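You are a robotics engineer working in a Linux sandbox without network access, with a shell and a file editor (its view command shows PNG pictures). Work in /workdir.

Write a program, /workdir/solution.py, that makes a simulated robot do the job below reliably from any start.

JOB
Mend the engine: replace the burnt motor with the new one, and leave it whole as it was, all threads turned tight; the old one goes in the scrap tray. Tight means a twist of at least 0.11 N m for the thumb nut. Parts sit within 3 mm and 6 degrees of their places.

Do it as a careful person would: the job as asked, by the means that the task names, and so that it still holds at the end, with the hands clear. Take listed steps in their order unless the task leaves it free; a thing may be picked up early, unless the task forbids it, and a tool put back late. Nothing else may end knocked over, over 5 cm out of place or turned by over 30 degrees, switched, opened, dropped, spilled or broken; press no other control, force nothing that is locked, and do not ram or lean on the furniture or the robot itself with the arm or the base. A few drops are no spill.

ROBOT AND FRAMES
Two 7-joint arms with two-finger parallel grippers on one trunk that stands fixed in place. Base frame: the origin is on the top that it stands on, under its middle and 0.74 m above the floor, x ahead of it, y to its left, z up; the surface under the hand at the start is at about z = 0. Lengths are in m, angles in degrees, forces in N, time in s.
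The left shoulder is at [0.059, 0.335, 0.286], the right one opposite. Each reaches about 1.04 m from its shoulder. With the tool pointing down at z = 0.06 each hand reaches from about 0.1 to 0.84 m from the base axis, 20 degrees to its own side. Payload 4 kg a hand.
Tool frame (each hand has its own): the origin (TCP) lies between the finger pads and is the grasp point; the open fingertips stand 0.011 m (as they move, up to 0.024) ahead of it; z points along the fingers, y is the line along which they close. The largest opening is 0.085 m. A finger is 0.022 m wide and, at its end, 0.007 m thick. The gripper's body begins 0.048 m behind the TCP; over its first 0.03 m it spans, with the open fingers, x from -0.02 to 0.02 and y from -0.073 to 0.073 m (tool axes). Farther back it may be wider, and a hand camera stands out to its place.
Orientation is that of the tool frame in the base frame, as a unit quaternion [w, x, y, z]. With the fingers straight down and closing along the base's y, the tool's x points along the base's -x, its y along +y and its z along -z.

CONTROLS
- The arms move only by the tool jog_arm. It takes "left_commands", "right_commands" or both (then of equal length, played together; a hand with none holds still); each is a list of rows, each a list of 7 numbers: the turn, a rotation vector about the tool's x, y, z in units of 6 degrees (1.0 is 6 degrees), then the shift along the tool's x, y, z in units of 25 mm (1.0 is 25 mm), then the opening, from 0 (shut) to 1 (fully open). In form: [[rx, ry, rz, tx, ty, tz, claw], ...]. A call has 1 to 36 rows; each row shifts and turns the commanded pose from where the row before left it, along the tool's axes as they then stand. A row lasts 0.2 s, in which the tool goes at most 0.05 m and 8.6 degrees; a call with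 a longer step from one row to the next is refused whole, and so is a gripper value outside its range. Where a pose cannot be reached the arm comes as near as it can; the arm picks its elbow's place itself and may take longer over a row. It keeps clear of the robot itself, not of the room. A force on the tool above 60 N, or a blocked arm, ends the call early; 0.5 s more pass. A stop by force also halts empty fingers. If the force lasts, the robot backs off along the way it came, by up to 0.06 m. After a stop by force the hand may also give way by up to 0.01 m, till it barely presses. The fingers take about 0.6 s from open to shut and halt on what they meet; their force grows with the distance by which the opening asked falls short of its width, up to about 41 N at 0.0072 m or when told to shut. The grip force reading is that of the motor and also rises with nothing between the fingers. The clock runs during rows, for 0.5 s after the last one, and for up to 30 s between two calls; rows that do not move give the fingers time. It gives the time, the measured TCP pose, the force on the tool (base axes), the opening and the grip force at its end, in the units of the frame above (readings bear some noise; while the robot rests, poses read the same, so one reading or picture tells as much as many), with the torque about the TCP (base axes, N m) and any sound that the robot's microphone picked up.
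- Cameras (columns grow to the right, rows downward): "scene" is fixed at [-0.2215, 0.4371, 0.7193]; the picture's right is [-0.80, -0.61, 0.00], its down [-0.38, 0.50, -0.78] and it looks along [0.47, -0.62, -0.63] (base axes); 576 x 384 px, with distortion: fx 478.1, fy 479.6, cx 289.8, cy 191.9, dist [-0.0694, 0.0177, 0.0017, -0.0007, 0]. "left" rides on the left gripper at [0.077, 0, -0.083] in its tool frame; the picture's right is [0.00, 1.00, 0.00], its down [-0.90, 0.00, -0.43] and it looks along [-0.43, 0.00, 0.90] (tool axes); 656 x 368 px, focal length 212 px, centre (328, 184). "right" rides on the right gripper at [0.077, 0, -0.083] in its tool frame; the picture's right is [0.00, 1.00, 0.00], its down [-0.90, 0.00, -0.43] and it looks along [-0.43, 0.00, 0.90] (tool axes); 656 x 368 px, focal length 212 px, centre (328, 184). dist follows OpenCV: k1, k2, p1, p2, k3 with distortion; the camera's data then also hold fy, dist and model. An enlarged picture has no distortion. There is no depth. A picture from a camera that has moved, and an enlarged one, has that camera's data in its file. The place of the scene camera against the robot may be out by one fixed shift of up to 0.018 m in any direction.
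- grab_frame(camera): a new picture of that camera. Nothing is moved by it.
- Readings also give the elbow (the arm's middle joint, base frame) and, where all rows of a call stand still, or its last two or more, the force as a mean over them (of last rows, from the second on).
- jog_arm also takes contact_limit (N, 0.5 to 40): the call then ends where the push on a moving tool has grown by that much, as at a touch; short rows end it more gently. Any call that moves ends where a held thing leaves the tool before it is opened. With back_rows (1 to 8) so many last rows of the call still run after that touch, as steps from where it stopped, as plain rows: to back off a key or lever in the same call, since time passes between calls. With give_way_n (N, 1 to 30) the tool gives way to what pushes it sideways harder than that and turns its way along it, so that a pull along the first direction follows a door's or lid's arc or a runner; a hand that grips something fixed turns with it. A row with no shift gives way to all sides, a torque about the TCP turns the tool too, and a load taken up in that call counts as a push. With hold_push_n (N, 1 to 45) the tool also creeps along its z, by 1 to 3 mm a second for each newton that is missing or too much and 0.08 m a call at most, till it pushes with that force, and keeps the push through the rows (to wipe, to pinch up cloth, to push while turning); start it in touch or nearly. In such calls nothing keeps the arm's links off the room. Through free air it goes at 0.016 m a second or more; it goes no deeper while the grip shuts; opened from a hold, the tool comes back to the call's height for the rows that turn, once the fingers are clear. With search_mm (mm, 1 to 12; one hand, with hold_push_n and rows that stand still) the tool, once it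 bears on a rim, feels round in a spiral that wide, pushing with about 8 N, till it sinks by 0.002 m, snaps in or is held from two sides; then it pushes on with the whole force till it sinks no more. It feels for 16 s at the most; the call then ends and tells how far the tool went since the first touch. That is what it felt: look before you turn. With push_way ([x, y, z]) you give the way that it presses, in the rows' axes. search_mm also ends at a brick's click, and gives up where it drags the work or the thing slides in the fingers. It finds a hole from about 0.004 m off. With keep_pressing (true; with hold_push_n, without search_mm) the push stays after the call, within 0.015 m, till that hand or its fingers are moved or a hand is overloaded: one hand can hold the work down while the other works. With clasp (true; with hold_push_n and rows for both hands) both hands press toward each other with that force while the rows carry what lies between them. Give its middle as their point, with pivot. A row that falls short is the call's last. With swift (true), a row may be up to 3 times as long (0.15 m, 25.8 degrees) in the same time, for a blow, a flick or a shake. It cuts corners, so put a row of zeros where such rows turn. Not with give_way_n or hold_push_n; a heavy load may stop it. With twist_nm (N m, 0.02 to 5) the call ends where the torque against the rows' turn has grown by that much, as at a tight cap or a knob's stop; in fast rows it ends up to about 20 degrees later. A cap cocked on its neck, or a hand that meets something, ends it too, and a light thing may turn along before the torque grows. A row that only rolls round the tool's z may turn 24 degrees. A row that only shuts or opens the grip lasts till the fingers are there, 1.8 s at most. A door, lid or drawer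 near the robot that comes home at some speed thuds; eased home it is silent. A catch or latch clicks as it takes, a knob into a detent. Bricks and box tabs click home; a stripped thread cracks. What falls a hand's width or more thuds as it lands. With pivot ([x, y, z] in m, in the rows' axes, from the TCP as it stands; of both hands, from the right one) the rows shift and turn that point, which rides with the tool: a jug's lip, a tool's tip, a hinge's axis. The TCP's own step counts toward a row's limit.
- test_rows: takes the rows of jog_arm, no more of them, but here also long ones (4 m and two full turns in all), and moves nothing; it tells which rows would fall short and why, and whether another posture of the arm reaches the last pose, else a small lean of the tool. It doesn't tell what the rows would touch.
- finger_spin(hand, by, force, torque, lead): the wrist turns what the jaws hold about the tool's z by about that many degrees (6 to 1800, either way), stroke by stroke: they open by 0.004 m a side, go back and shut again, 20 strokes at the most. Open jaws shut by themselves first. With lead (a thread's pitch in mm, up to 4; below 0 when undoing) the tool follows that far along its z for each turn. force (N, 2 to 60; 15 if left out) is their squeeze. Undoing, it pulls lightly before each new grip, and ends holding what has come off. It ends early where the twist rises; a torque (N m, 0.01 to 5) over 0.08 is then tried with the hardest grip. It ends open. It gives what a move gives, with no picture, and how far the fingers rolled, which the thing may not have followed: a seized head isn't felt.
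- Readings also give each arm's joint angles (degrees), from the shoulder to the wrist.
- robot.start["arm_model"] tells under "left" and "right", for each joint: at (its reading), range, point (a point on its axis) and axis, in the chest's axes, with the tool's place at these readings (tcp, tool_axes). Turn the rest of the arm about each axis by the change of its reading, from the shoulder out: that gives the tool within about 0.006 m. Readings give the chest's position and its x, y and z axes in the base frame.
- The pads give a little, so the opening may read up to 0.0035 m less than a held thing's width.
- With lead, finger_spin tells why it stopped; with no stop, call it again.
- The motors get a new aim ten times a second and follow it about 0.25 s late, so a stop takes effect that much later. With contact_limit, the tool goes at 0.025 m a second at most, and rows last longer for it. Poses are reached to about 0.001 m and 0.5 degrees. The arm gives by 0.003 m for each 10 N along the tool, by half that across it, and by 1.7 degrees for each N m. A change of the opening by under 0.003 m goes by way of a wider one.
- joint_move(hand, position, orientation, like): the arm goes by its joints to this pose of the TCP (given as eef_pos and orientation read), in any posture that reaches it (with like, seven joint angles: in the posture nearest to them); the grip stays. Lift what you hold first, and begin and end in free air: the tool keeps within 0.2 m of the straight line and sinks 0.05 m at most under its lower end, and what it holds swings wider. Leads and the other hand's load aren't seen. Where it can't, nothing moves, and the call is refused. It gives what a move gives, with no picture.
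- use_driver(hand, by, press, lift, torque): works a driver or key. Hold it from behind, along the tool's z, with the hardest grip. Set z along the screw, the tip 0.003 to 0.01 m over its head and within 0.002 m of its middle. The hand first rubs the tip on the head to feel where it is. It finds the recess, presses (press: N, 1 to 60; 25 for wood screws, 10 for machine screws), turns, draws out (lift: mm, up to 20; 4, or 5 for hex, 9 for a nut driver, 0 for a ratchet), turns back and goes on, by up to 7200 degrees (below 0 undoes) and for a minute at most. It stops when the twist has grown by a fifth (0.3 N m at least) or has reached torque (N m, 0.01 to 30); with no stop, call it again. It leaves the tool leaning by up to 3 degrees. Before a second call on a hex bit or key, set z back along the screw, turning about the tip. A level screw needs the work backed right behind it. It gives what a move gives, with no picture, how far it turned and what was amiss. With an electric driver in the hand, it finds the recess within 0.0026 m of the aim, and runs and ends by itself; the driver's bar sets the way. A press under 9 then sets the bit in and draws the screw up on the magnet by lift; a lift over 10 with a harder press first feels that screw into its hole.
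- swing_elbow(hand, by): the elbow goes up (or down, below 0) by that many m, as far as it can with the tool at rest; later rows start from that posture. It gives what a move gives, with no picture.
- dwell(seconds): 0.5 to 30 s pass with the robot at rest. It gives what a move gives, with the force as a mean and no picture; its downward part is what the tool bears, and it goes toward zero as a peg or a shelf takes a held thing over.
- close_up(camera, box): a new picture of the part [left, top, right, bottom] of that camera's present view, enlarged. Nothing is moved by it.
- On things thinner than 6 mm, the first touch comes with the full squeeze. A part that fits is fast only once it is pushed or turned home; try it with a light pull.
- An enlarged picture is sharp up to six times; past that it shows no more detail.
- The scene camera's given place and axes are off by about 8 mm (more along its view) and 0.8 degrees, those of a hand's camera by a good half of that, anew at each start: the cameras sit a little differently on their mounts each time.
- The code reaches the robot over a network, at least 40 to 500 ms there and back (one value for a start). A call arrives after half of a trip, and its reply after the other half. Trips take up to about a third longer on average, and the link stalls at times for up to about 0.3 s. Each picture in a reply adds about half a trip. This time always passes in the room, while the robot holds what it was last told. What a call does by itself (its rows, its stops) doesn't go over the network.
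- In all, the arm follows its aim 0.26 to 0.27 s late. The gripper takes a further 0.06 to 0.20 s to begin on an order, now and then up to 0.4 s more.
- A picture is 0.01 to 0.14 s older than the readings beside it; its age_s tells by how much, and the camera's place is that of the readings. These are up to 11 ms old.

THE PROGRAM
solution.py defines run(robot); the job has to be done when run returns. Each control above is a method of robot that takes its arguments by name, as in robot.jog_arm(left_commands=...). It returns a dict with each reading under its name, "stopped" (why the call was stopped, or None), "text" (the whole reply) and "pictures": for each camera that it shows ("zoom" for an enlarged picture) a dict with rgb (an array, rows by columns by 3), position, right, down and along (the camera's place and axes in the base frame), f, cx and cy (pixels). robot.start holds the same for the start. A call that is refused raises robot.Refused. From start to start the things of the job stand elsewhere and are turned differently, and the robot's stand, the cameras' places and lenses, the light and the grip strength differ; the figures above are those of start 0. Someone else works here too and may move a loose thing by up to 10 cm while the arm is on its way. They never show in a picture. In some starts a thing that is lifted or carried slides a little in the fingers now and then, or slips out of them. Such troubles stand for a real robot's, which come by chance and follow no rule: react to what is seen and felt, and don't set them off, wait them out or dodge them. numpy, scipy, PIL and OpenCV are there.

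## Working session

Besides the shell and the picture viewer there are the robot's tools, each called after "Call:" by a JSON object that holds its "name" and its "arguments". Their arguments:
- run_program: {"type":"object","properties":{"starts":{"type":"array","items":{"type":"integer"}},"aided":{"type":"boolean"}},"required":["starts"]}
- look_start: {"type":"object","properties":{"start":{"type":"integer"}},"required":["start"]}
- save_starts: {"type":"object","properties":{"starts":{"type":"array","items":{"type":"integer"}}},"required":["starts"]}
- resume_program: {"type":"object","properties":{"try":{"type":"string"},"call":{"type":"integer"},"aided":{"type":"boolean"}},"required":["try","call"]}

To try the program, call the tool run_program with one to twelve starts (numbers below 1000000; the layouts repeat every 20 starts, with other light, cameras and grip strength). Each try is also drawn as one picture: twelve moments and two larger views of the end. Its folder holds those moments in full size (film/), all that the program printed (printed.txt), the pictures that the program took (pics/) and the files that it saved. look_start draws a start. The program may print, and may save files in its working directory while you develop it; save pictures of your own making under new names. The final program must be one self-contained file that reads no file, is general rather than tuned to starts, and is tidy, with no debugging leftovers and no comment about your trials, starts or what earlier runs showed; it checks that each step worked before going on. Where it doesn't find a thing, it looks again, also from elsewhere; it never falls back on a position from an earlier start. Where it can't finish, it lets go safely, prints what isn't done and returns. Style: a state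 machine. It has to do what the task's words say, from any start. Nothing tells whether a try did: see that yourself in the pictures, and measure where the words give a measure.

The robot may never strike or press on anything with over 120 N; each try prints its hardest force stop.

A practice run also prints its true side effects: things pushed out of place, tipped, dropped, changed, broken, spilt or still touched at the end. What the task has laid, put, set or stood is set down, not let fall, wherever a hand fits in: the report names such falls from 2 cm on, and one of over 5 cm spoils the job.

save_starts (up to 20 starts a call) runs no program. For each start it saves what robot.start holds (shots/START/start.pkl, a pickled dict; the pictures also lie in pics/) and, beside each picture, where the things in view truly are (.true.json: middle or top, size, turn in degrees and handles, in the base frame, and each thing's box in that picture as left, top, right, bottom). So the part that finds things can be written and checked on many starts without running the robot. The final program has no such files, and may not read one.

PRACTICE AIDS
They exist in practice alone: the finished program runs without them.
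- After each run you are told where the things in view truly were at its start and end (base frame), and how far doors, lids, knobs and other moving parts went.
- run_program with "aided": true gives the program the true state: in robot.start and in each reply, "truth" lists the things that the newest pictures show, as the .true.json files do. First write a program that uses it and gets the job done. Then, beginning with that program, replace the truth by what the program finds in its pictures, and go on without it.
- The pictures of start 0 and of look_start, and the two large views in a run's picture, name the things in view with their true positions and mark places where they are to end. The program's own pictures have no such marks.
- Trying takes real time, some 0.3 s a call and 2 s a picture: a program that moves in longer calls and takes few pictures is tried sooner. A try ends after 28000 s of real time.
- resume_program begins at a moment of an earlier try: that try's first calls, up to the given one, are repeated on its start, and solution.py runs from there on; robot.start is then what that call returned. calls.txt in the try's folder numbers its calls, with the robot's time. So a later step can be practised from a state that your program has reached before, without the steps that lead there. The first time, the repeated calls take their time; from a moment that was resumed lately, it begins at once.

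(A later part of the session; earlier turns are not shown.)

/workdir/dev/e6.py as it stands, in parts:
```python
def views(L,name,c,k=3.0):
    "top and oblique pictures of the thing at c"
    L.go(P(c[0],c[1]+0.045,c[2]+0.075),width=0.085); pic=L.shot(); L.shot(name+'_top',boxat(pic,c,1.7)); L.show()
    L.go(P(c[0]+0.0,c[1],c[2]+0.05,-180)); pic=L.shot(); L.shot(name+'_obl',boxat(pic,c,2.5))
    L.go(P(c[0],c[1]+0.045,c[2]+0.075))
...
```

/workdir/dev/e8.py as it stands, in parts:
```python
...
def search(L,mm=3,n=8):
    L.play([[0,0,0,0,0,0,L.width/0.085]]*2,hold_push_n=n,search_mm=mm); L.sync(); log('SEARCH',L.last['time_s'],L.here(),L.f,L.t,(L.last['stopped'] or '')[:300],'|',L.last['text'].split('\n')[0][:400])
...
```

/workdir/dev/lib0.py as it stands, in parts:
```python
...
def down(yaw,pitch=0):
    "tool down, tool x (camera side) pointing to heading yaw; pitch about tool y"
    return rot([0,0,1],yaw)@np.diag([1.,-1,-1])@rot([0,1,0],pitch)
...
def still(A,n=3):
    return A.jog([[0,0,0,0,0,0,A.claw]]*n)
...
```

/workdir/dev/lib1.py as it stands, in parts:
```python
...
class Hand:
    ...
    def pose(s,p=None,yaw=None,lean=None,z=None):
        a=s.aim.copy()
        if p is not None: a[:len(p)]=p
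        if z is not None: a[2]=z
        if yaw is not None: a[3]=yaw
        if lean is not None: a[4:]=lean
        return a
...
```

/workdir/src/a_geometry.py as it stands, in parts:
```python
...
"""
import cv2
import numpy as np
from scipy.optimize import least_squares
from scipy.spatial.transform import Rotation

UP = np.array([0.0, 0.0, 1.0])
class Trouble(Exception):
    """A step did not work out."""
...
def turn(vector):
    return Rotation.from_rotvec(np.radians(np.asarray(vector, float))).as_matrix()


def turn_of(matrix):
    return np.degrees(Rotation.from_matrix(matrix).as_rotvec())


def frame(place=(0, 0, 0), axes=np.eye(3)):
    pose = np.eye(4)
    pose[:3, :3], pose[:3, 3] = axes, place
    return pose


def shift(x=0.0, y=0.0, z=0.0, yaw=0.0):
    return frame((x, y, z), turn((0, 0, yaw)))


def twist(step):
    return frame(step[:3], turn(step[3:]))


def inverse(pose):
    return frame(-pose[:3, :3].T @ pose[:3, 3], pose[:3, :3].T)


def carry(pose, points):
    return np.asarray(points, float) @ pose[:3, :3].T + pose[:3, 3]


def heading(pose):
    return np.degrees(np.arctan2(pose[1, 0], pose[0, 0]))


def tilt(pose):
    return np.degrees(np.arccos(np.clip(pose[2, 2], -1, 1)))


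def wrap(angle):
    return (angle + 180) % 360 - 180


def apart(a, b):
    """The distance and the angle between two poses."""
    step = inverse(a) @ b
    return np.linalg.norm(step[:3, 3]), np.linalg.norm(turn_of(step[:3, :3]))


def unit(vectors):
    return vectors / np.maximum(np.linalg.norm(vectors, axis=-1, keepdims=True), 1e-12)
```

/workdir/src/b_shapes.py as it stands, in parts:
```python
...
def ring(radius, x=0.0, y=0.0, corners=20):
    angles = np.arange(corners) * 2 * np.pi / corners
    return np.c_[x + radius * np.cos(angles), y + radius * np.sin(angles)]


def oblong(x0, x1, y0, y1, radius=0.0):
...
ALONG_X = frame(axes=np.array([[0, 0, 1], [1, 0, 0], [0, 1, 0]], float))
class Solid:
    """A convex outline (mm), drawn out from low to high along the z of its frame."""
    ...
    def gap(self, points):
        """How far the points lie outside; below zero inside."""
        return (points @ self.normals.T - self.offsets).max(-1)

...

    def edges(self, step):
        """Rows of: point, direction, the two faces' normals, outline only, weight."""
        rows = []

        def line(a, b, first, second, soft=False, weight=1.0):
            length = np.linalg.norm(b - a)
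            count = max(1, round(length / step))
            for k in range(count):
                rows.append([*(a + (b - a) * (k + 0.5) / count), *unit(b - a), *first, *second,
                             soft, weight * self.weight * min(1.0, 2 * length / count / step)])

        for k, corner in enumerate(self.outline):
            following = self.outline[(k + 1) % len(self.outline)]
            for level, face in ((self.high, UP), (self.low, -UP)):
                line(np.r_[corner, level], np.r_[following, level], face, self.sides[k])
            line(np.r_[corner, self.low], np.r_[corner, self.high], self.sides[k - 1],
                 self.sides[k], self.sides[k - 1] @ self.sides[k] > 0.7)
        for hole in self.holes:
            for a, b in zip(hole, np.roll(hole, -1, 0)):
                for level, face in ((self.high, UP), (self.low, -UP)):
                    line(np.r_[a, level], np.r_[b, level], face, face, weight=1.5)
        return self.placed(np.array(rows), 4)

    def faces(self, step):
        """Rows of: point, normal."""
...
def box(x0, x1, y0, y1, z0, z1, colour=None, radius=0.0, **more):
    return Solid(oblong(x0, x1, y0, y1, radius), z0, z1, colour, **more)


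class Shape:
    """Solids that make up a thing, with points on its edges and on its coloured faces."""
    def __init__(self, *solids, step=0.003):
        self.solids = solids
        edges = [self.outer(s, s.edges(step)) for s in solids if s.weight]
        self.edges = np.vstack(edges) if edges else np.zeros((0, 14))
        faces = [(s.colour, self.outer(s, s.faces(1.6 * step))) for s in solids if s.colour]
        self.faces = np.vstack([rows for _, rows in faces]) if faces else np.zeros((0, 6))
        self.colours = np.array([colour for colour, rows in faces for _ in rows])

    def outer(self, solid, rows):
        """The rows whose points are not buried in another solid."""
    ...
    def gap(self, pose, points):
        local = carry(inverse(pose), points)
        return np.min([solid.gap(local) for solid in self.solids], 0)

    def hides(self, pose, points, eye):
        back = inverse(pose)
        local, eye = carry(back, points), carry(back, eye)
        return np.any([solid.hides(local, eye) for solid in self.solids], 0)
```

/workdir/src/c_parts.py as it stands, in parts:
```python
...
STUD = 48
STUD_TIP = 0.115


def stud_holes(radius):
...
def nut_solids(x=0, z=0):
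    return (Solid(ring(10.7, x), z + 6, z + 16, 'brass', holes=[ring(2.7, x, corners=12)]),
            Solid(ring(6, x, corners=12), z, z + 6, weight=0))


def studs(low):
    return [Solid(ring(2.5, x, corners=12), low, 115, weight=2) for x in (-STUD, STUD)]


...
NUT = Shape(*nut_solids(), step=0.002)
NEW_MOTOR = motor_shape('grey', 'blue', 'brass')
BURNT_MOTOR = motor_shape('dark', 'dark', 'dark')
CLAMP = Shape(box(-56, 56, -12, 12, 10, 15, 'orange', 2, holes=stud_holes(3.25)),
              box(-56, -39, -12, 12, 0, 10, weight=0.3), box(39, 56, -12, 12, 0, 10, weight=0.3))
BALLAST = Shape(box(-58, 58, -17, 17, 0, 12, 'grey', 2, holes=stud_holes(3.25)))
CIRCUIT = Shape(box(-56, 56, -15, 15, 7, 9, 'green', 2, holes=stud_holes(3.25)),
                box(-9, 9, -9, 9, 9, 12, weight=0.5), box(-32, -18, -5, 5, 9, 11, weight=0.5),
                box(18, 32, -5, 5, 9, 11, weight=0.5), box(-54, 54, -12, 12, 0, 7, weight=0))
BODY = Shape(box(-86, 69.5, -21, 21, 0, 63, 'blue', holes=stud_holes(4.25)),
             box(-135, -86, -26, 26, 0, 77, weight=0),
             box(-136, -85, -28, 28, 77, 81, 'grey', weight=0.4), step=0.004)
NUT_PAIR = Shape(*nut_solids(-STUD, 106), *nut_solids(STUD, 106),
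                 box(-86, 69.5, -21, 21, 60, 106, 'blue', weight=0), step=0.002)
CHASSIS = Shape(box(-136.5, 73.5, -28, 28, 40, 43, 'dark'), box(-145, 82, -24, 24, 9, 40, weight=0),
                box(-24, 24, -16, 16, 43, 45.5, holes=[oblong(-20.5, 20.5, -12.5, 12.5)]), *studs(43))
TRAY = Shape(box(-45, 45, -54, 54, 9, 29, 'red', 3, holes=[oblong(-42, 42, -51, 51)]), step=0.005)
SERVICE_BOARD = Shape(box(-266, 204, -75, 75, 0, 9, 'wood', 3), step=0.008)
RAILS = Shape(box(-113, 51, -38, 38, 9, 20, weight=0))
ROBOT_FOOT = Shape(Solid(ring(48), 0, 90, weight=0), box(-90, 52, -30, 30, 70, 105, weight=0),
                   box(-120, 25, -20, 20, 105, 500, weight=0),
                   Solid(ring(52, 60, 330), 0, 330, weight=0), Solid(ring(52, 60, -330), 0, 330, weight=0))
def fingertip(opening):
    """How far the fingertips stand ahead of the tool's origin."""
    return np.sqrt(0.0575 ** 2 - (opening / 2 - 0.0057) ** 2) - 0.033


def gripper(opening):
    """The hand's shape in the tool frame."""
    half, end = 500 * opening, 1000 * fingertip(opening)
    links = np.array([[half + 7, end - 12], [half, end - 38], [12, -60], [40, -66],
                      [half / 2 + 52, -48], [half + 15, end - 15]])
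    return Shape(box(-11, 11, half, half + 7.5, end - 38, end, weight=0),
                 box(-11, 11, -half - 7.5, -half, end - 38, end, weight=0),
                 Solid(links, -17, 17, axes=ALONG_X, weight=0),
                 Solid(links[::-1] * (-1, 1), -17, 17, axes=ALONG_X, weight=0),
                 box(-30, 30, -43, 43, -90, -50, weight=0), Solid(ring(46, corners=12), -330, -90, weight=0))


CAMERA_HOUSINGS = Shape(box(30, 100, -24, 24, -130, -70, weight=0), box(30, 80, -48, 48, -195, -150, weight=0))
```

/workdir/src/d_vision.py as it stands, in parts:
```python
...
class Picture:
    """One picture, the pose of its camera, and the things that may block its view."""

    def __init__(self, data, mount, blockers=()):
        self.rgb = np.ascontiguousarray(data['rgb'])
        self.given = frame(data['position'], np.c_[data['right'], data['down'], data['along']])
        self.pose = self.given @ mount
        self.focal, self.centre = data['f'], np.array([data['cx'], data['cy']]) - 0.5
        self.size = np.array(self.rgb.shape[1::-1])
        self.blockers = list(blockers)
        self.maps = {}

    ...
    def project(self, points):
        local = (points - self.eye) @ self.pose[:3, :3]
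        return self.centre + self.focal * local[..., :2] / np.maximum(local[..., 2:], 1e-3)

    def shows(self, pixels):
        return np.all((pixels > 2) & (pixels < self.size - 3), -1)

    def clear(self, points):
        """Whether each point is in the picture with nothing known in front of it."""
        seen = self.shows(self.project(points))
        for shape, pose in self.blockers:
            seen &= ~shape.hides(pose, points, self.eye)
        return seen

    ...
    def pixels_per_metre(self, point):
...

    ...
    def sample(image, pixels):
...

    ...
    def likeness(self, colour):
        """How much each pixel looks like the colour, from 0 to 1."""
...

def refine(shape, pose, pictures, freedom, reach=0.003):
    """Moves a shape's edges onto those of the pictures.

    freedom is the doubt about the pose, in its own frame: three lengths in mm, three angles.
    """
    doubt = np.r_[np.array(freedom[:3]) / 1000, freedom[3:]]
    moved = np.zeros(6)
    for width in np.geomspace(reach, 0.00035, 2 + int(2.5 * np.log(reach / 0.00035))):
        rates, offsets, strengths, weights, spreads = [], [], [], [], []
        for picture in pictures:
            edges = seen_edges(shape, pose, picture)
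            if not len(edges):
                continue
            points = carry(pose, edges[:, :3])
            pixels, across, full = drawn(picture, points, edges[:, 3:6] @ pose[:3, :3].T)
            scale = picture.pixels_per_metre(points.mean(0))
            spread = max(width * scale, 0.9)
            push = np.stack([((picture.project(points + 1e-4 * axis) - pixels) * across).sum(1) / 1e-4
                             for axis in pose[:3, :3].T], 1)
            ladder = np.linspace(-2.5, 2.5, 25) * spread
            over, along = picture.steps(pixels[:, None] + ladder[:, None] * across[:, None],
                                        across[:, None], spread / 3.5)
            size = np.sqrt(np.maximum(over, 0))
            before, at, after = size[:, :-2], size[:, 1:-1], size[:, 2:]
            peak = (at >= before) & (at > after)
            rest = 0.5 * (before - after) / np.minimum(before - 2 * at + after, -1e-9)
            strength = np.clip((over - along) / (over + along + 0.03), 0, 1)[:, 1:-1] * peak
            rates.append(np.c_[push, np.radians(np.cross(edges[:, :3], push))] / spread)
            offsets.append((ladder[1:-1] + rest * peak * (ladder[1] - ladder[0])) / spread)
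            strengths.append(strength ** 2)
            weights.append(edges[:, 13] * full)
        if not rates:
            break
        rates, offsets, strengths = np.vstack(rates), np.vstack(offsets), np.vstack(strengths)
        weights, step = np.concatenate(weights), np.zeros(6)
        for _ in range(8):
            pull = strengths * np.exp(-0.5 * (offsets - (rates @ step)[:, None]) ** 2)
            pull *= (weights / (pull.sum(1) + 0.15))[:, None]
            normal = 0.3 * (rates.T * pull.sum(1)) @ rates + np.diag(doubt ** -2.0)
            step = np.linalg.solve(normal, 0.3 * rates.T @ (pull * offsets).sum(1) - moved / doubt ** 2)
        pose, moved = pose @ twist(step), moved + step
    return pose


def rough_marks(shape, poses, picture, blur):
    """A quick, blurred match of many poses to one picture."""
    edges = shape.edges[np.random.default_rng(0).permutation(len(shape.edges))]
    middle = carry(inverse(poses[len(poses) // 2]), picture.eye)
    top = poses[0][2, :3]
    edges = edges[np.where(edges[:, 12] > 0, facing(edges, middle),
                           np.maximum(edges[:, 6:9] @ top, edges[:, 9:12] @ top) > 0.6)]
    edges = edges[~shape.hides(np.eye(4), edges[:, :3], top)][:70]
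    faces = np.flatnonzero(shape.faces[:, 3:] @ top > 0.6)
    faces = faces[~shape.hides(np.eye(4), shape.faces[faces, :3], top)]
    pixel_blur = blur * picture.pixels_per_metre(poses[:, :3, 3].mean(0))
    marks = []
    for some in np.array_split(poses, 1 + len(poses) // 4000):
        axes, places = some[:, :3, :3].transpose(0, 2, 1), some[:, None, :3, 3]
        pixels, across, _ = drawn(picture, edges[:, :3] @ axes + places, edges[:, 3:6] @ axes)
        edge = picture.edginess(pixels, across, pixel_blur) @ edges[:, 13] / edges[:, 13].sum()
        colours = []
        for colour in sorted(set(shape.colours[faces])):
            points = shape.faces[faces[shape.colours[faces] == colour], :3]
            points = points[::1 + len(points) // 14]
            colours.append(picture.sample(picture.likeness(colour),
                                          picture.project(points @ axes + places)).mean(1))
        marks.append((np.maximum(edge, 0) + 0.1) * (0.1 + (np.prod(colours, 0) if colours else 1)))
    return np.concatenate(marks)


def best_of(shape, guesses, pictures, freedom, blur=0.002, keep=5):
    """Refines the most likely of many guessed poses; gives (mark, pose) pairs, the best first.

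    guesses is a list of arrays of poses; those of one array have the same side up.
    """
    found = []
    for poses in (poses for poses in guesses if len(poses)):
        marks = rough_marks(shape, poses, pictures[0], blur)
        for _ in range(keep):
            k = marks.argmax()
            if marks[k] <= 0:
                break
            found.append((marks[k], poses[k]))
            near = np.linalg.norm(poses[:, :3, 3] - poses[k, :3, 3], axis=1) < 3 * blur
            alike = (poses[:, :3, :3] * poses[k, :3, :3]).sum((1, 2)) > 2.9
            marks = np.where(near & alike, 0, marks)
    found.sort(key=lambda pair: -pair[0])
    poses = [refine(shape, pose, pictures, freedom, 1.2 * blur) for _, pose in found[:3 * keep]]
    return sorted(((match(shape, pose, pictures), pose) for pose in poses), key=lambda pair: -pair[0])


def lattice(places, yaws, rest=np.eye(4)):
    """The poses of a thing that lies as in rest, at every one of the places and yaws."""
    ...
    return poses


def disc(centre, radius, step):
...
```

View /workdir/dev/m1.png

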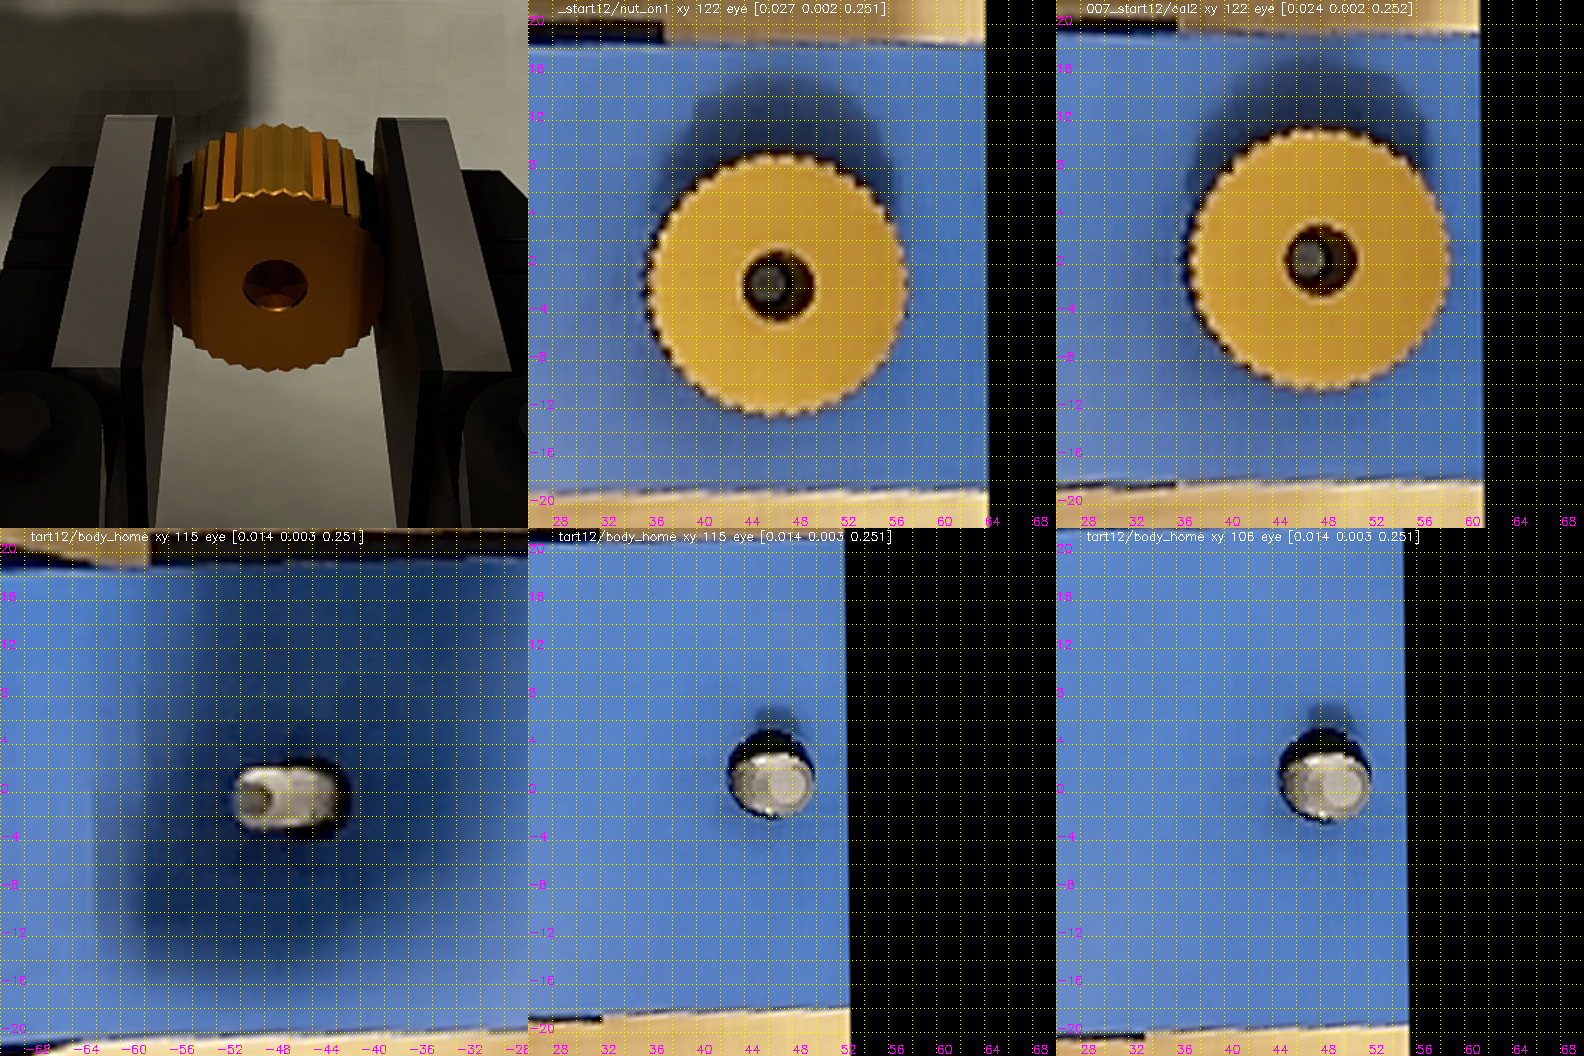

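```bash
cd /workdir; python3 - <<'E'
import re
def sub(f,a,b):
    s=open(f).read(); assert a in s,(f,a); open(f,'w').write(s.replace(a,b,1))
sub('src/a_geometry.py','''import cv2
import numpy as np
from scipy.optimize import least_squares
''','''from collections import Counter, namedtuple
from enum import Enum, auto
from functools import lru_cache
from itertools import product

import cv2
import numpy as np
from scipy.optimize import least_squares
from scipy.spatial import cKDTree
''')
sub('src/a_geometry.py','''def twist(step):''','''def raised(pose, height):
    return shift(z=height) @ pose


def twist(step):''')
sub('src/b_shapes.py','''        self.colours = np.array([colour for colour, rows in faces for _ in rows])
''','''        self.colours = np.array([colour for colour, rows in faces for _ in rows])
        self.points = np.vstack([solid.wire(0.012) for solid in solids])
''')
sub('src/b_shapes.py','''    def edges(self, step):''','''    def wire(self, step):
        """Points on the corners and along the edges."""
        rim = np.vstack([np.linspace(a, b, 1 + int(np.linalg.norm(b - a) / step), endpoint=False)
                         for a, b in zip(self.outline, np.roll(self.outline, -1, 0))])
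        levels = np.linspace(self.low, self.high, 2 + int((self.high - self.low) / step))
        corners = self.outline[::1 + len(self.outline) // 9]
        return carry(self.axes, [(*point, z) for z in levels[[0, -1]] for point in rim]
                     + [(*point, z) for z in levels[1:-1] for point in corners])

    def edges(self, step):''')
sub('src/b_shapes.py','''    def hides(self, pose, points, eye):''','''    def lowest(self, pose):
        return (self.points @ pose[2, :3]).min() + pose[2, 3]

    def hides(self, pose, points, eye):''')
open('src/b_shapes.py','a').write('''

def gap_between(shape, pose, others):
    """The least gap between a shape and some (shape, pose) pairs, up to 3 cm."""
    points, least = carry(pose, shape.points), 0.03
    for other, place in others:
        theirs = carry(place, other.points)
        if max((points.min(0) - theirs.max(0)).max(), (theirs.min(0) - points.max(0)).max()) < least:
            least = min(least, other.gap(place, points).min(), shape.gap(pose, theirs).min())
    return least
''')
sub('src/c_parts.py','ring(10.7, x)','ring(10.9, x)')
sub('src/c_parts.py','ring(2.7, x,','ring(3, x,')
sub('src/c_parts.py','''def studs(low):
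    return [Solid(ring(2.5, x, corners=12), low, 115, weight=2) for x in (-STUD, STUD)]
''','''def stud_solids():
    return [Solid(ring(radius, x, corners=12), low, high, weight=weight) for x in (-STUD, STUD)
            for radius, low, high, weight in ((2.5, 43, 113.5, 2), (1.7, 113.5, 115, 1))]
''')
sub('src/c_parts.py','*studs(43))','*stud_solids())')
sub('src/c_parts.py','''TRAY = Shape(box(-45, 45, -54, 54, 9, 29, 'red', 3, holes=[oblong(-42, 42, -51, 51)]), step=0.005)
SERVICE_BOARD = Shape(box(-266, 204, -75, 75, 0, 9, 'wood', 3), step=0.008)
RAILS = Shape(box(-113, 51, -38, 38, 9, 20, weight=0))
ROBOT_FOOT = Shape(Solid(ring(48), 0, 90, weight=0), box(-90, 52, -30, 30, 70, 105, weight=0),
''','''TRAY = Shape(box(-42, 42, -51, 51, 0, 4, 'red', weight=0.3),
             box(-45, -42, -54, 54, 0, 20), box(42, 45, -54, 54, 0, 20),
             box(-45, 45, -54, -51, 0, 20), box(-45, 45, 51, 54, 0, 20), step=0.005)
SERVICE_BOARD = Shape(box(-266, 204, -75, 75, 0, 9, 'wood', 3),
                      box(-113, 51, -38, 38, 9, 21, weight=0), step=0.008)
LEAFLET = Shape(Solid([[-96, 0], [96, 0], [96, 265], [92, 265]], -210, 210, axes=ALONG_X, weight=0),
                box(-210, 210, 0, 325, 0, 1, 'grey', axes=twist([0, -0.096, 0, 54.6, 0, 0])), step=0.012)
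WALL = Shape(box(-700, 700, 540, 600, 0, 500, weight=0))
ROBOT_FOOT = Shape(Solid(ring(48), 0, 90, weight=0), box(-90, 52, -30, 30, 70, 120, weight=0),
''')
sub('src/c_parts.py','''def gripper(opening):
    """The hand's shape in the tool frame."""
    half, end = 500 * opening, 1000 * fingertip(opening)
''','''def gripper(opening):
    """The hand's shape in the tool frame."""
    return gripper_shape(round(1000 * np.clip(opening, 0, 0.085)))


@lru_cache(None)
def gripper_shape(opening):
    half, end = opening / 2, 1000 * fingertip(opening / 1000)
''')
E
cat > src/e_hand.py <<'E'


# -------------------------------------------------------------------- hand

WIDEST = 0.085
PITCH = 0.0008
DOWN = np.diag([1.0, -1.0, -1.0])


def pointing(place, yaw, lean=(0, 0)):
    """A tool pose: fingers down with the camera's side toward yaw, then leant over."""
    return frame(place, turn([*lean, 0]) @ turn([0, 0, yaw]) @ DOWN)


def stance(pose, near):
    """A tool pose as place, yaw and lean, with the yaw counted to lie closest to near."""
    axis = np.cross(-UP, pose[:3, 2])
    lean = unit(axis) * np.degrees(np.arctan2(np.linalg.norm(axis), -pose[2, 2]))
    yaw = heading(turn(-lean) @ pose[:3, :3])
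    return np.r_[pose[:3, 3], near + wrap(yaw - near), lean[:2]]


class Hand:
    """One arm and its gripper."""

    def __init__(self, robot, side):
        self.robot, self.side = robot, side
        self.sign = 1 if side == 'left' else -1
        self.shoulder = np.array([0.06, 0.33 * self.sign, 0.286])
        self.read(robot.start)
        self.width = min(self.opening, WIDEST)

    def read(self, reply):
        w, x, y, z = reply[self.side + '_orientation']
        self.pose = frame(reply[self.side + '_eef_pos'], Rotation.from_quat([x, y, z, w]).as_matrix())
        self.opening = reply[self.side + '_opening']
        self.wrist_roll = reply[self.side + '_joint angles'][6]
        return reply

    def to_wrist(self, pose):
        return carry(pose, (0, 0, -0.31)) - self.shoulder

    def bearing(self, pose):
        """The yaw at which the wrist is in the middle of its range."""
        x, y, _ = self.to_wrist(pose)
        return np.degrees(np.arctan2(y, x))

    def wound(self, pose):
        return abs(wrap(stance(pose, 0)[3] - self.bearing(pose)))

    def in_range(self, pose):
        return 0.255 < np.linalg.norm(self.to_wrist(pose)) < 0.715

    def course(self, goals, step=0.035, rate=7.5):
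        """The poses, one for each row, that lead from here through the goals."""
        poses, here = [], stance(self.pose, self.bearing(self.pose) - self.sign * self.wrist_roll)
        for goal in goals:
            there = stance(goal, here[3])
            if abs(there[3] - self.bearing(goal)) > 183:
                there = stance(goal, self.bearing(goal))
            way = there - here
            count = max(np.linalg.norm(way[:3]) / step, (abs(way[3]) + np.hypot(*way[4:])) / rate)
            stops = np.linspace(here, there, 2 + int(count - 1e-6))[1:]
            poses += [pointing(stop[:3], stop[3], stop[4:]) for stop in stops]
            here = there
        return poses

    def row(self, rotation=(0, 0, 0), move=(0, 0, 0)):
        return [*(float(v) / 6 for v in rotation), *(float(v) / 0.025 for v in move),
                float(np.clip(self.width / WIDEST, 0, 1))]

    def rows(self, poses):
        steps = [inverse(a) @ b for a, b in zip([self.pose, *poses], poses)]
        return [self.row(turn_of(step[:3, :3]), step[:3, 3]) for step in steps]

    def call(self, control, **arguments):
        try:
            return getattr(self.robot, control)(**arguments)
        except self.robot.Refused as refusal:
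            raise Trouble(f'{control} was refused: {refusal}') from None

    def play(self, rows, **options):
        """Runs rows; gives the reason if they were stopped."""
        return self.read(self.call('jog_arm', **{self.side + '_commands': rows}, **options))['stopped']

    def go(self, *goals, step=0.035, **options):
        """Moves through the goals; gives the reason if the move was stopped."""
        while goals:
            poses = self.course(goals, step * 1.001, 7.51)
            stopped = self.play(self.rows(poses[:36]), **options)
            if stopped:
                return stopped
            goals = poses[36:]
        return None

    def reach(self, *goals, **options):
        """Moves through the goals and makes sure of having come to the last."""
        for _ in range(2):
            stopped = self.go(*goals, **options)
            distance, angle = apart(self.pose, goals[-1])
            if distance < 0.003 and angle < 1.5:
                return
            if stopped or distance > 0.03:
                break
            goals = goals[-1:]
        raise Trouble(f'the hand did not get there ({stopped or "out of reach"})')

    def settle(self, goal, within=0.0007):
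        for _ in range(4):
            distance, angle = apart(self.pose, goal)
            if distance < within and angle < 0.4:
                return
            self.go(goal)

    def can_reach(self, *goals):
        rows = self.rows(self.course(goals, 0.08, 20))
        return 'every row is in reach' in self.call('test_rows', **{self.side + '_commands': rows})['text']

    def grip(self, width):
        self.width = min(width, WIDEST)
        self.play([self.row()])

    def roll(self, angle, rate, lead=0.0, **options):
        """Rolls about the tool's z, following a thread; gives the angle that it went."""
        count = int(np.ceil(abs(angle) / rate))
        before = self.wrist_roll
        self.play([self.row((0, 0, angle / count), (0, 0, lead * angle / 360 / count))] * count, **options)
        return abs(self.wrist_roll - before)

    def feel_in(self):
        """Presses lightly and feels round for the place where the load sinks in."""
        self.play([self.row()] * 2, hold_push_n=8, search_mm=3)

    def tighten(self, torque):
        """Turns what lies between the fingers till it takes the torque; tells whether it did."""
        reply = self.read(self.call('finger_spin', hand=self.side, by=120, force=20, torque=torque,
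                                    lead=1000 * PITCH))
        self.width = min(self.opening, WIDEST)
        return 'rose to the torque' in reply['text']
E
grep -m2 -h "rose to" runs/011_start*/log.txt runs/010_start12/log.txt | cut -c1-600; sed -n 1,3p runs/007_start12/log.txt; grep -E "back|turned" runs/007_start12/log.txt | head -4 | cut -c1-250
```

```text
S 0.12 150.7 ['chest position: [-0.0002, -0.0001, 0.2857]', 'chest axes: [[1.0, 0.0, 0.0], [0.0, 1.0, 0.0], [0.0, 0.0, 1.0]]', 'fingers rolled: 66.0', 'strokes: 3', 'stopped: the twist at the wrist rose to the torque asked for'] the twist at the wrist rose to the torque asked for (-111.0, -91.0, [0.177, -0.028, 0.114])
S 0.15 162.2 ['chest position: [-0.0002, -0.0001, 0.2857]', 'chest axes: [[1.0, 0.0, 0.0], [0.0, 1.0, 0.0], [0.0, 0.0, 1.0]]', 'fingers rolled: 2.0', 'strokes: 2', 'stopped: the twist at the wrist rose to the torque asked for'] the twist at the wrist rose to the torque asked for (-125.0, -91.0, [0.177, -0.028, 0.114])
S 0.12 138.1 ['chest position: [0.0001, -0.0, 0.2858]', 'chest axes: [[1.0, 0.0, 0.0], [0.0, 1.0, 0.0], [0.0, 0.0, 1.0]]', 'fingers rolled: 67.0', 'strokes: 3', 'stopped: the twist at the wrist rose to the torque asked for'] the twist at the wrist rose to the torque asked for (-109.0, -91.0, [0.179, -0.129, 0.114])
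S 0.15 151.0 ['chest position: [0.0001, -0.0, 0.2858]', 'chest axes: [[1.0, 0.0, 0.0], [0.0, 1.0, 0.0], [0.0, 0.0, 1.0]]', 'fingers rolled: 12.0', 'strokes: 2', 'stopped: the twist at the wrist rose to the torque asked for'] the twist at the wrist rose to the torque asked for (-111.0, -91.0, [0.179, -0.129, 0.114])
S 0.12 143.7 ['chest position: [0.0001, -0.0001, 0.2858]', 'chest axes: [[1.0, 0.0, 0.0], [0.0, 1.0, 0.0], [0.0, 0.0, 1.0]]', 'fingers rolled: 66.0', 'strokes: 3', 'stopped: the twist at the wrist rose to the torque asked for'] the twist at the wrist rose to the torque asked for (-111.0, -91.0, [0.178, -0.13, 0.114])
S 0.15 155.1 ['chest position: [0.0001, -0.0001, 0.2858]', 'chest axes: [[1.0, 0.0, 0.0], [0.0, 1.0, 0.0], [0.0, 0.0, 1.0]]', 'fingers rolled: 1.0', 'strokes: 2', 'stopped: the twist at the wrist rose to the torque asked for'] the twist at the wrist rose to the torque asked for (-121.0, -91.0, [0.178, -0.13, 0.114])
stopped: the twist at the wrist rose to the torque asked for
[   0.5424   -0.0333    0.3081 -180.        0.        0.    ] [   0.4623   -0.5205    0.3038 -180.        0.        0.    ]
r 8.7  to [ 0.38 -0.5   0.38 90.    0.    0.  ] err [ 0.8 -1.6 -0.2] [-0.2  0.1 -0.1] f [-0.6 -0.1  0.4] tq [ 0.01  0.01 -0.03] o 0.0851 gf 0.0 q [-27.1, 6.7, 1.6, 85.9, -0.3, 87.3, 118.5] 
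l 12.2  to [   0.25    0.05    0.36 -180.      0.      0.  ] err [1.6 1.  0.9] [ 0.   0.  -0.1] f [-0.3  0.1 -0.3] tq [-0.04  0.    0.01] o 0.0851 gf 0.1 q [51.7, 3.6, -4.0, 92.8, 0.3, 83.5, 124.3] 
  back 39.9 [   0.18     -0.1298    0.1328 -265.5419   -0.0841    0.0778] [-1.7 -2.5 -0.5] [ 0.01 -0.01  0.03] [50.9, 39.4, -39.2, 94.5, 28.6, 56.4, 165.6]
  turned 46.0 [   0.1804   -0.1295    0.1332 -260.0956   -0.3231   -0.028 ] [-0.1  0.6  0.1] [-0.01  0.08  0.02] [111.2, 44.6, 60.9, 97.3, -43.0, 64.3, -137.4]
  back 53.5 [   0.1803   -0.1301    0.1332 -265.218    -0.1484   -0.3306] [-0.6 -0.3 -0.4] [-0.01 -0.01  0.06] [36.0, 66.7, -87.5, 94.0, 67.1, 86.3, 136.6]
  turned 59.4 [   0.1802   -0.1293    0.1329 -259.7726   -0.0145    0.1615] [-0.3  2.6 -0.7] [ 0.04  0.01 -0.03] [111.1, 44.9, 61.0, 97.0, -43.1, 64.9, -137.6]
```

```bash
cd /workdir; python3 - <<'E'
def sub(f,a,b):
    s=open(f).read(); assert a in s,(f,a); open(f,'w').write(s.replace(a,b,1))
f='src/e_hand.py'
sub(f,'''        self.wrist_roll = reply[self.side + '_joint angles'][6]
''','''        roll = reply[self.side + '_joint angles'][6]
        self.yaw = stance(self.pose, self.bearing(self.pose) - self.sign * roll)[3]
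''')
sub(f,"stance(self.pose, self.bearing(self.pose) - self.sign * self.wrist_roll)","stance(self.pose, self.yaw)")
sub(f,"before = self.wrist_roll","before = self.yaw")
sub(f,"abs(self.wrist_roll - before)","abs(self.yaw - before)")
f='src/b_shapes.py'
sub(f,'''        self.points = np.vstack([solid.wire(0.012) for solid in solids])
''','''        self.points = np.vstack([solid.wire(0.012) for solid in solids])
        self.centre = (self.points.min(0) + self.points.max(0)) / 2
        self.radius = np.linalg.norm(self.points - self.centre, axis=1).max()
''')
sub(f,'''    def lowest(self, pose):''','''    def top(self, pose, places):
        """The height of the shape's upper side over each place, or zero."""
        heights = np.zeros(len(places))
        for solid in self.solids:
            normals = solid.normals @ pose[:3, :3].T
            rest = solid.offsets + normals @ pose[:3, 3] - places[:, :2] @ normals[:, :2].T
            upward = normals[:, 2] > 0.05
            height = (rest[:, upward] / normals[upward, 2]).min(1)
            inside = (height[:, None] * normals[:, 2] <= rest + 1e-6).all(1)
            heights = np.maximum(heights, height * inside)
        return heights

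    def lowest(self, pose):''')
f='src/d_vision.py'
sub(f,'''def refine(shape, pose, pictures, freedom, reach=0.003):
    """Moves a shape's edges onto those of the pictures.

    freedom is the doubt about the pose, in its own frame: three lengths in mm, three angles.
    """
''','''def refine(shape, pose, pictures, freedom, reach=0.003, pivot=None):
    """Moves a shape's edges onto those of the pictures.

    freedom is the doubt about the pose: three lengths in mm and three angles, along the
    base's axes about the shape's middle, or else in the frame of the pivot.
    """
    pivot = frame(carry(pose, shape.centre)) if pivot is None else pivot
''')
sub(f,"for axis in pose[:3, :3].T], 1)","for axis in pivot[:3, :3].T], 1)")
sub(f,"np.cross(edges[:, :3], push)","np.cross(carry(inverse(pivot), points), push)")
sub(f,"pose, moved = pose @ twist(step), moved + step","pose, moved = pivot @ twist(step) @ inverse(pivot) @ pose, moved + step")
sub(f,"def best_of(shape, guesses, pictures, freedom, blur=0.002, keep=5):","def best_of(shape, guesses, pictures, freedom, blur=0.002, keep=3, pivot=None):")
sub(f,"marks = rough_marks(shape, poses, pictures[0], blur)","marks = sum(rough_marks(shape, poses, picture, blur) for picture in pictures)")
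sub(f,"refine(shape, pose, pictures, freedom, 1.2 * blur)","refine(shape, pose, pictures, freedom, 1.2 * blur, pivot)")
sub(f,"edges[:, 9:12] @ top) > 0.6)]","edges[:, 9:12] @ top) > 0.5)]")
sub(f,"shape.faces[:, 3:] @ top > 0.6)","shape.faces[:, 3:] @ top > 0.5)")
sub(f,'''    def __init__(self, data, mount, blockers=()):''','''    def __init__(self, data, mount=np.eye(4), blockers=()):''')
sub(f,'''        self.blockers = list(blockers)
''','''        self.own_blockers = self.blockers = list(blockers)
''')
open(f,'a').write('''

def around(pose, radius, swing=0):
    """Poses that lie beside a pose and are turned a little against it."""
    return lattice(disc(pose[:3, 3], radius, 0.003), np.arange(-swing, swing + 1, 4), frame(axes=pose[:3, :3]))


def calibrate(pictures, seen, engine):
    """How the camera sits on its mount and where the engine stands, from the nuts' tops in several views."""
    def misses(values):
        tops = carry(shift(values[6], values[7], 0, values[8]), NUT_TOPS)
        errors = []
        for picture, pixels in zip(pictures, seen):
            picture.pose = picture.given @ twist(values[:6])
            errors += list((picture.project(tops) - pixels).ravel() / picture.focal / 0.001)
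        return np.r_[errors, values[:3] / 0.006, values[3:6] / 0.7]

    best = least_squares(misses, np.r_[np.zeros(6), engine[:2, 3], heading(engine)],
                         x_scale=[1e-3] * 3 + [0.3] * 3 + [1e-3] * 2 + [0.3]).x
    if misses(best)[:-6].std() > 3:
        raise Trouble('the views of the engine do not agree')
    return twist(best[:6]), shift(best[6], best[7], 0, best[8])
''')
f='src/c_parts.py'
sub(f,'''STUD_TIP = 0.115
''','''STUD_TIP = 0.115
NUT_TOPS = np.array([[-STUD, 0, 122], [STUD, 0, 122]]) / 1000
''')
sub(f,'''CHASSIS = Shape(''','''ENGINE = Shape(*NUT_PAIR.solids[:4], box(-86, 69.5, -21, 21, 43, 106, 'blue'),
               box(-136, -85, -28, 28, 120, 124, 'grey'), step=0.004)
CHASSIS = Shape(''')
E
cat > src/f_bench.py <<'E'


# ------------------------------------------------------------------- bench

CLEAR = 0.012          # gap kept from everything while travelling
SPREAD = 0.016         # how much wider than a part the fingers open
FLAT = (4, 4, 0.3, 0.3, 0.3, 4)
FREE = (4, 4, 4, 8, 8, 8)
UPRIGHT, ON_SIDE, OVERTURNED = [(0, 0, 0)], [(90, 0, 0), (-90, 0, 0)], [(180, 0, 0)]

# The line along which the fingers close, the width there, its middle, and how far
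# the fingertips go past that middle; in the part's frame and in mm.
Grip = namedtuple('Grip', 'axis width middle overlap')
# The tool's pose in the part's frame, the width between the fingers, and whether
# the part can be fitted from this hold.
Hold = namedtuple('Hold', 'tool width ready')


class Thing:
    """Something on the bench.  Its pose is None while that is not known."""

    def __init__(self, name, shape, colour=None, rests=UPRIGHT, pose=None):
        self.name, self.shape, self.colour = name, shape, colour
        self.rests = [self.grounded(twist([0, 0, 0, *rest])) for rest in rests]
        self.pose, self.last = pose, None

    def grounded(self, pose):
        """The pose moved so that the thing lies on the level zero, over the origin."""
        x, y, _ = carry(pose, self.shape.centre)
        return shift(-x, -y, -self.shape.lowest(pose)) @ pose

    def middle(self, pose=None):
        return carry(self.pose if pose is None else pose, self.shape.centre)

    def lose(self):
        if self.pose is not None:
            self.pose, self.last = None, self.pose


class Part(Thing):
    """A part of the engine.

    level is its place in the stack and home its pose in the engine's frame; spot is where
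    it is laid aside if there is room, in the service board's frame.
    """

    def __init__(self, name, shape, colour, level, home, spot, grips, rests=UPRIGHT + ON_SIDE + OVERTURNED,
                 reversible=False):
        super().__init__(name, shape, colour, rests)
        self.level, self.home, self.spot, self.grips = level, home, (*spot, 0), grips
        self.reversible = reversible

    def can_fit_from(self, grip):
        return grip is self.grips[0]

    def setting(self, tool):
        """How the part is set down most nearly upright from a hold.

        Gives a cost, the rest that it comes to, and its pose as the fingers open.
        """
        ways = []
        for rest in self.rests:
            axes = rest[:3, :3] @ tool[:3, :3]
            pitch = np.degrees(np.arctan2(axes[2, 0], -axes[2, 2]))
            excess = pitch - np.clip(pitch, -35, 50)
            cost = tilt(rest) + abs(excess) + 9 * max(abs(excess) - 15, 0) + 900 * max(abs(axes[2, 1]) - 0.2, 0)
            ways.append((cost, rest, -excess * axes[:, 1]))
        cost, rest, tipping = min(ways, key=lambda way: way[0])
        return cost, rest, self.grounded(frame(axes=turn(tipping)) @ rest)

    def holds(self, pose):
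        """The ways to hold the part as it lies, with their costs, the most useful first."""
        ways = []
        for grip in self.grips:
            axis = np.array(grip.axis, float)
            top = UP if abs(axis[2]) < 0.5 else np.array([1.0, 0, 0])
            backs = Rotation.from_rotvec(np.radians(np.arange(0, 360, 5))[:, None] * axis).apply(top)
            for back, side in product(backs[backs @ pose[2, :3] > 0.62], (-1, 1)):
                axes = np.c_[np.cross(back, side * axis), side * axis, -back]
                ready = self.can_fit_from(grip) and back[2] > 0.999
                cost = 0 if ready else 100 + self.setting(frame(axes=axes))[0]
                ways.append((cost + 20 * (1 - back @ pose[2, :3]) + (side > 0), grip, axes, ready))
        for cost, grip, axes, ready in sorted(ways, key=lambda way: way[0]):
            width = grip.width / 1000
            for along, less in product((0, 0.005, -0.005), (0, 0.002, 0.004, 0.006)):
                depth = grip.overlap / 1000 - less - fingertip(width)
                if grip.overlap / 1000 - less >= 0.002:
                    place = np.array(grip.middle) / 1000 + axes @ (along, 0, depth)
                    yield cost, Hold(frame(place, axes), width, ready)


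class Nut(Part):
    TURNS = 6.1

    def __init__(self, name, x, spot):
        grips = [Grip(turn((0, 0, yaw))[1], 22, (0, 0, 11), 9) for yaw in range(0, 180, 30)]
        super().__init__(name, NUT, 'brass', 5, shift(x / 1000, 0, 0.106), spot,
                         grips + [Grip(UP, 16, (0, 0, 8), 7)], UPRIGHT + ON_SIDE[:1] + OVERTURNED)
        self.turns, self.tight = self.TURNS, False

    def can_fit_from(self, grip):
        return grip is not self.grips[-1]


class Bench:
    """What stands where, and where there is room for the hand."""

    def __init__(self, hand):
        self.hand = hand
        across, along = (0, 1, 0), (1, 0, 0)
        motor_grips = [Grip(across, 24, (0, 0, 15), 7), Grip(along, 64, (-1, 0, 15), 6),
                       Grip(UP, 26, (0, 0, 13), 7)]
        self.burnt = Part('burnt motor', BURNT_MOTOR, 'dark', 0, shift(z=0.043), (-0.48, 0.15), motor_grips)
        self.motor = Part('new motor', NEW_MOTOR, 'blue', 0, shift(z=0.043), (-0.48, 0.15), motor_grips)
        self.nuts = [Nut('front nut', STUD, (-0.36, 0.29)), Nut('rear nut', -STUD, (-0.36, 0.24))]
        self.body = Part('body', BODY, 'blue', 4, shift(z=0.043), (-0.455, 0.435),
                         [Grip(across, 42, (-31, 0, 50), 12.4), Grip(UP, 63, (-31, 0, 31.5), 12)])
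        self.stack = [
            self.motor,
            Part('clamp', CLAMP, 'orange', 1, shift(z=0.059), (-0.46, 0.23),
                 [Grip(across, 24, (0, 0, 12.5), 5.5)], reversible=True),
            Part('ballast block', BALLAST, 'grey', 2, shift(z=0.074), (-0.46, 0.283),
                 [Grip(across, 34, (0, 0, 6), 4)], UPRIGHT + ON_SIDE[:1], reversible=True),
            Part('circuit board', CIRCUIT, 'green', 3, shift(z=0.086), (-0.46, 0.34),
                 [Grip(across, 30, (0, 0, 8), 6)], UPRIGHT + OVERTURNED, reversible=True),
            self.body, *self.nuts[::-1]]
        self.chassis = Thing('chassis', CHASSIS, 'dark')
        self.tray = Thing('scrap tray', TRAY, 'red')
        self.board = Thing('service board', SERVICE_BOARD)
        self.leaflet = Thing('leaflet', LEAFLET)
        self.wall = Thing('wall', WALL)
        self.things = [Thing('robot', ROBOT_FOOT, pose=np.eye(4)), self.wall, self.leaflet, self.board,
                       self.tray, self.chassis, self.burnt, *self.stack]
        self.held, self.hold = None, None
        self.spare_room = None

    def others(self, *left_out):
        return [(thing.shape, thing.pose) for thing in self.things
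                if thing.pose is not None and thing is not self.held and thing not in left_out]

    def floor(self, places, *left_out):
        return np.max([shape.top(pose, places) for shape, pose in self.others(*left_out)], 0)

    def home(self, part):
        return self.chassis.pose @ part.home

    def at_home(self, part):
        if part.pose is None or part is self.held:
            return False
        step = inverse(self.home(part)) @ part.pose
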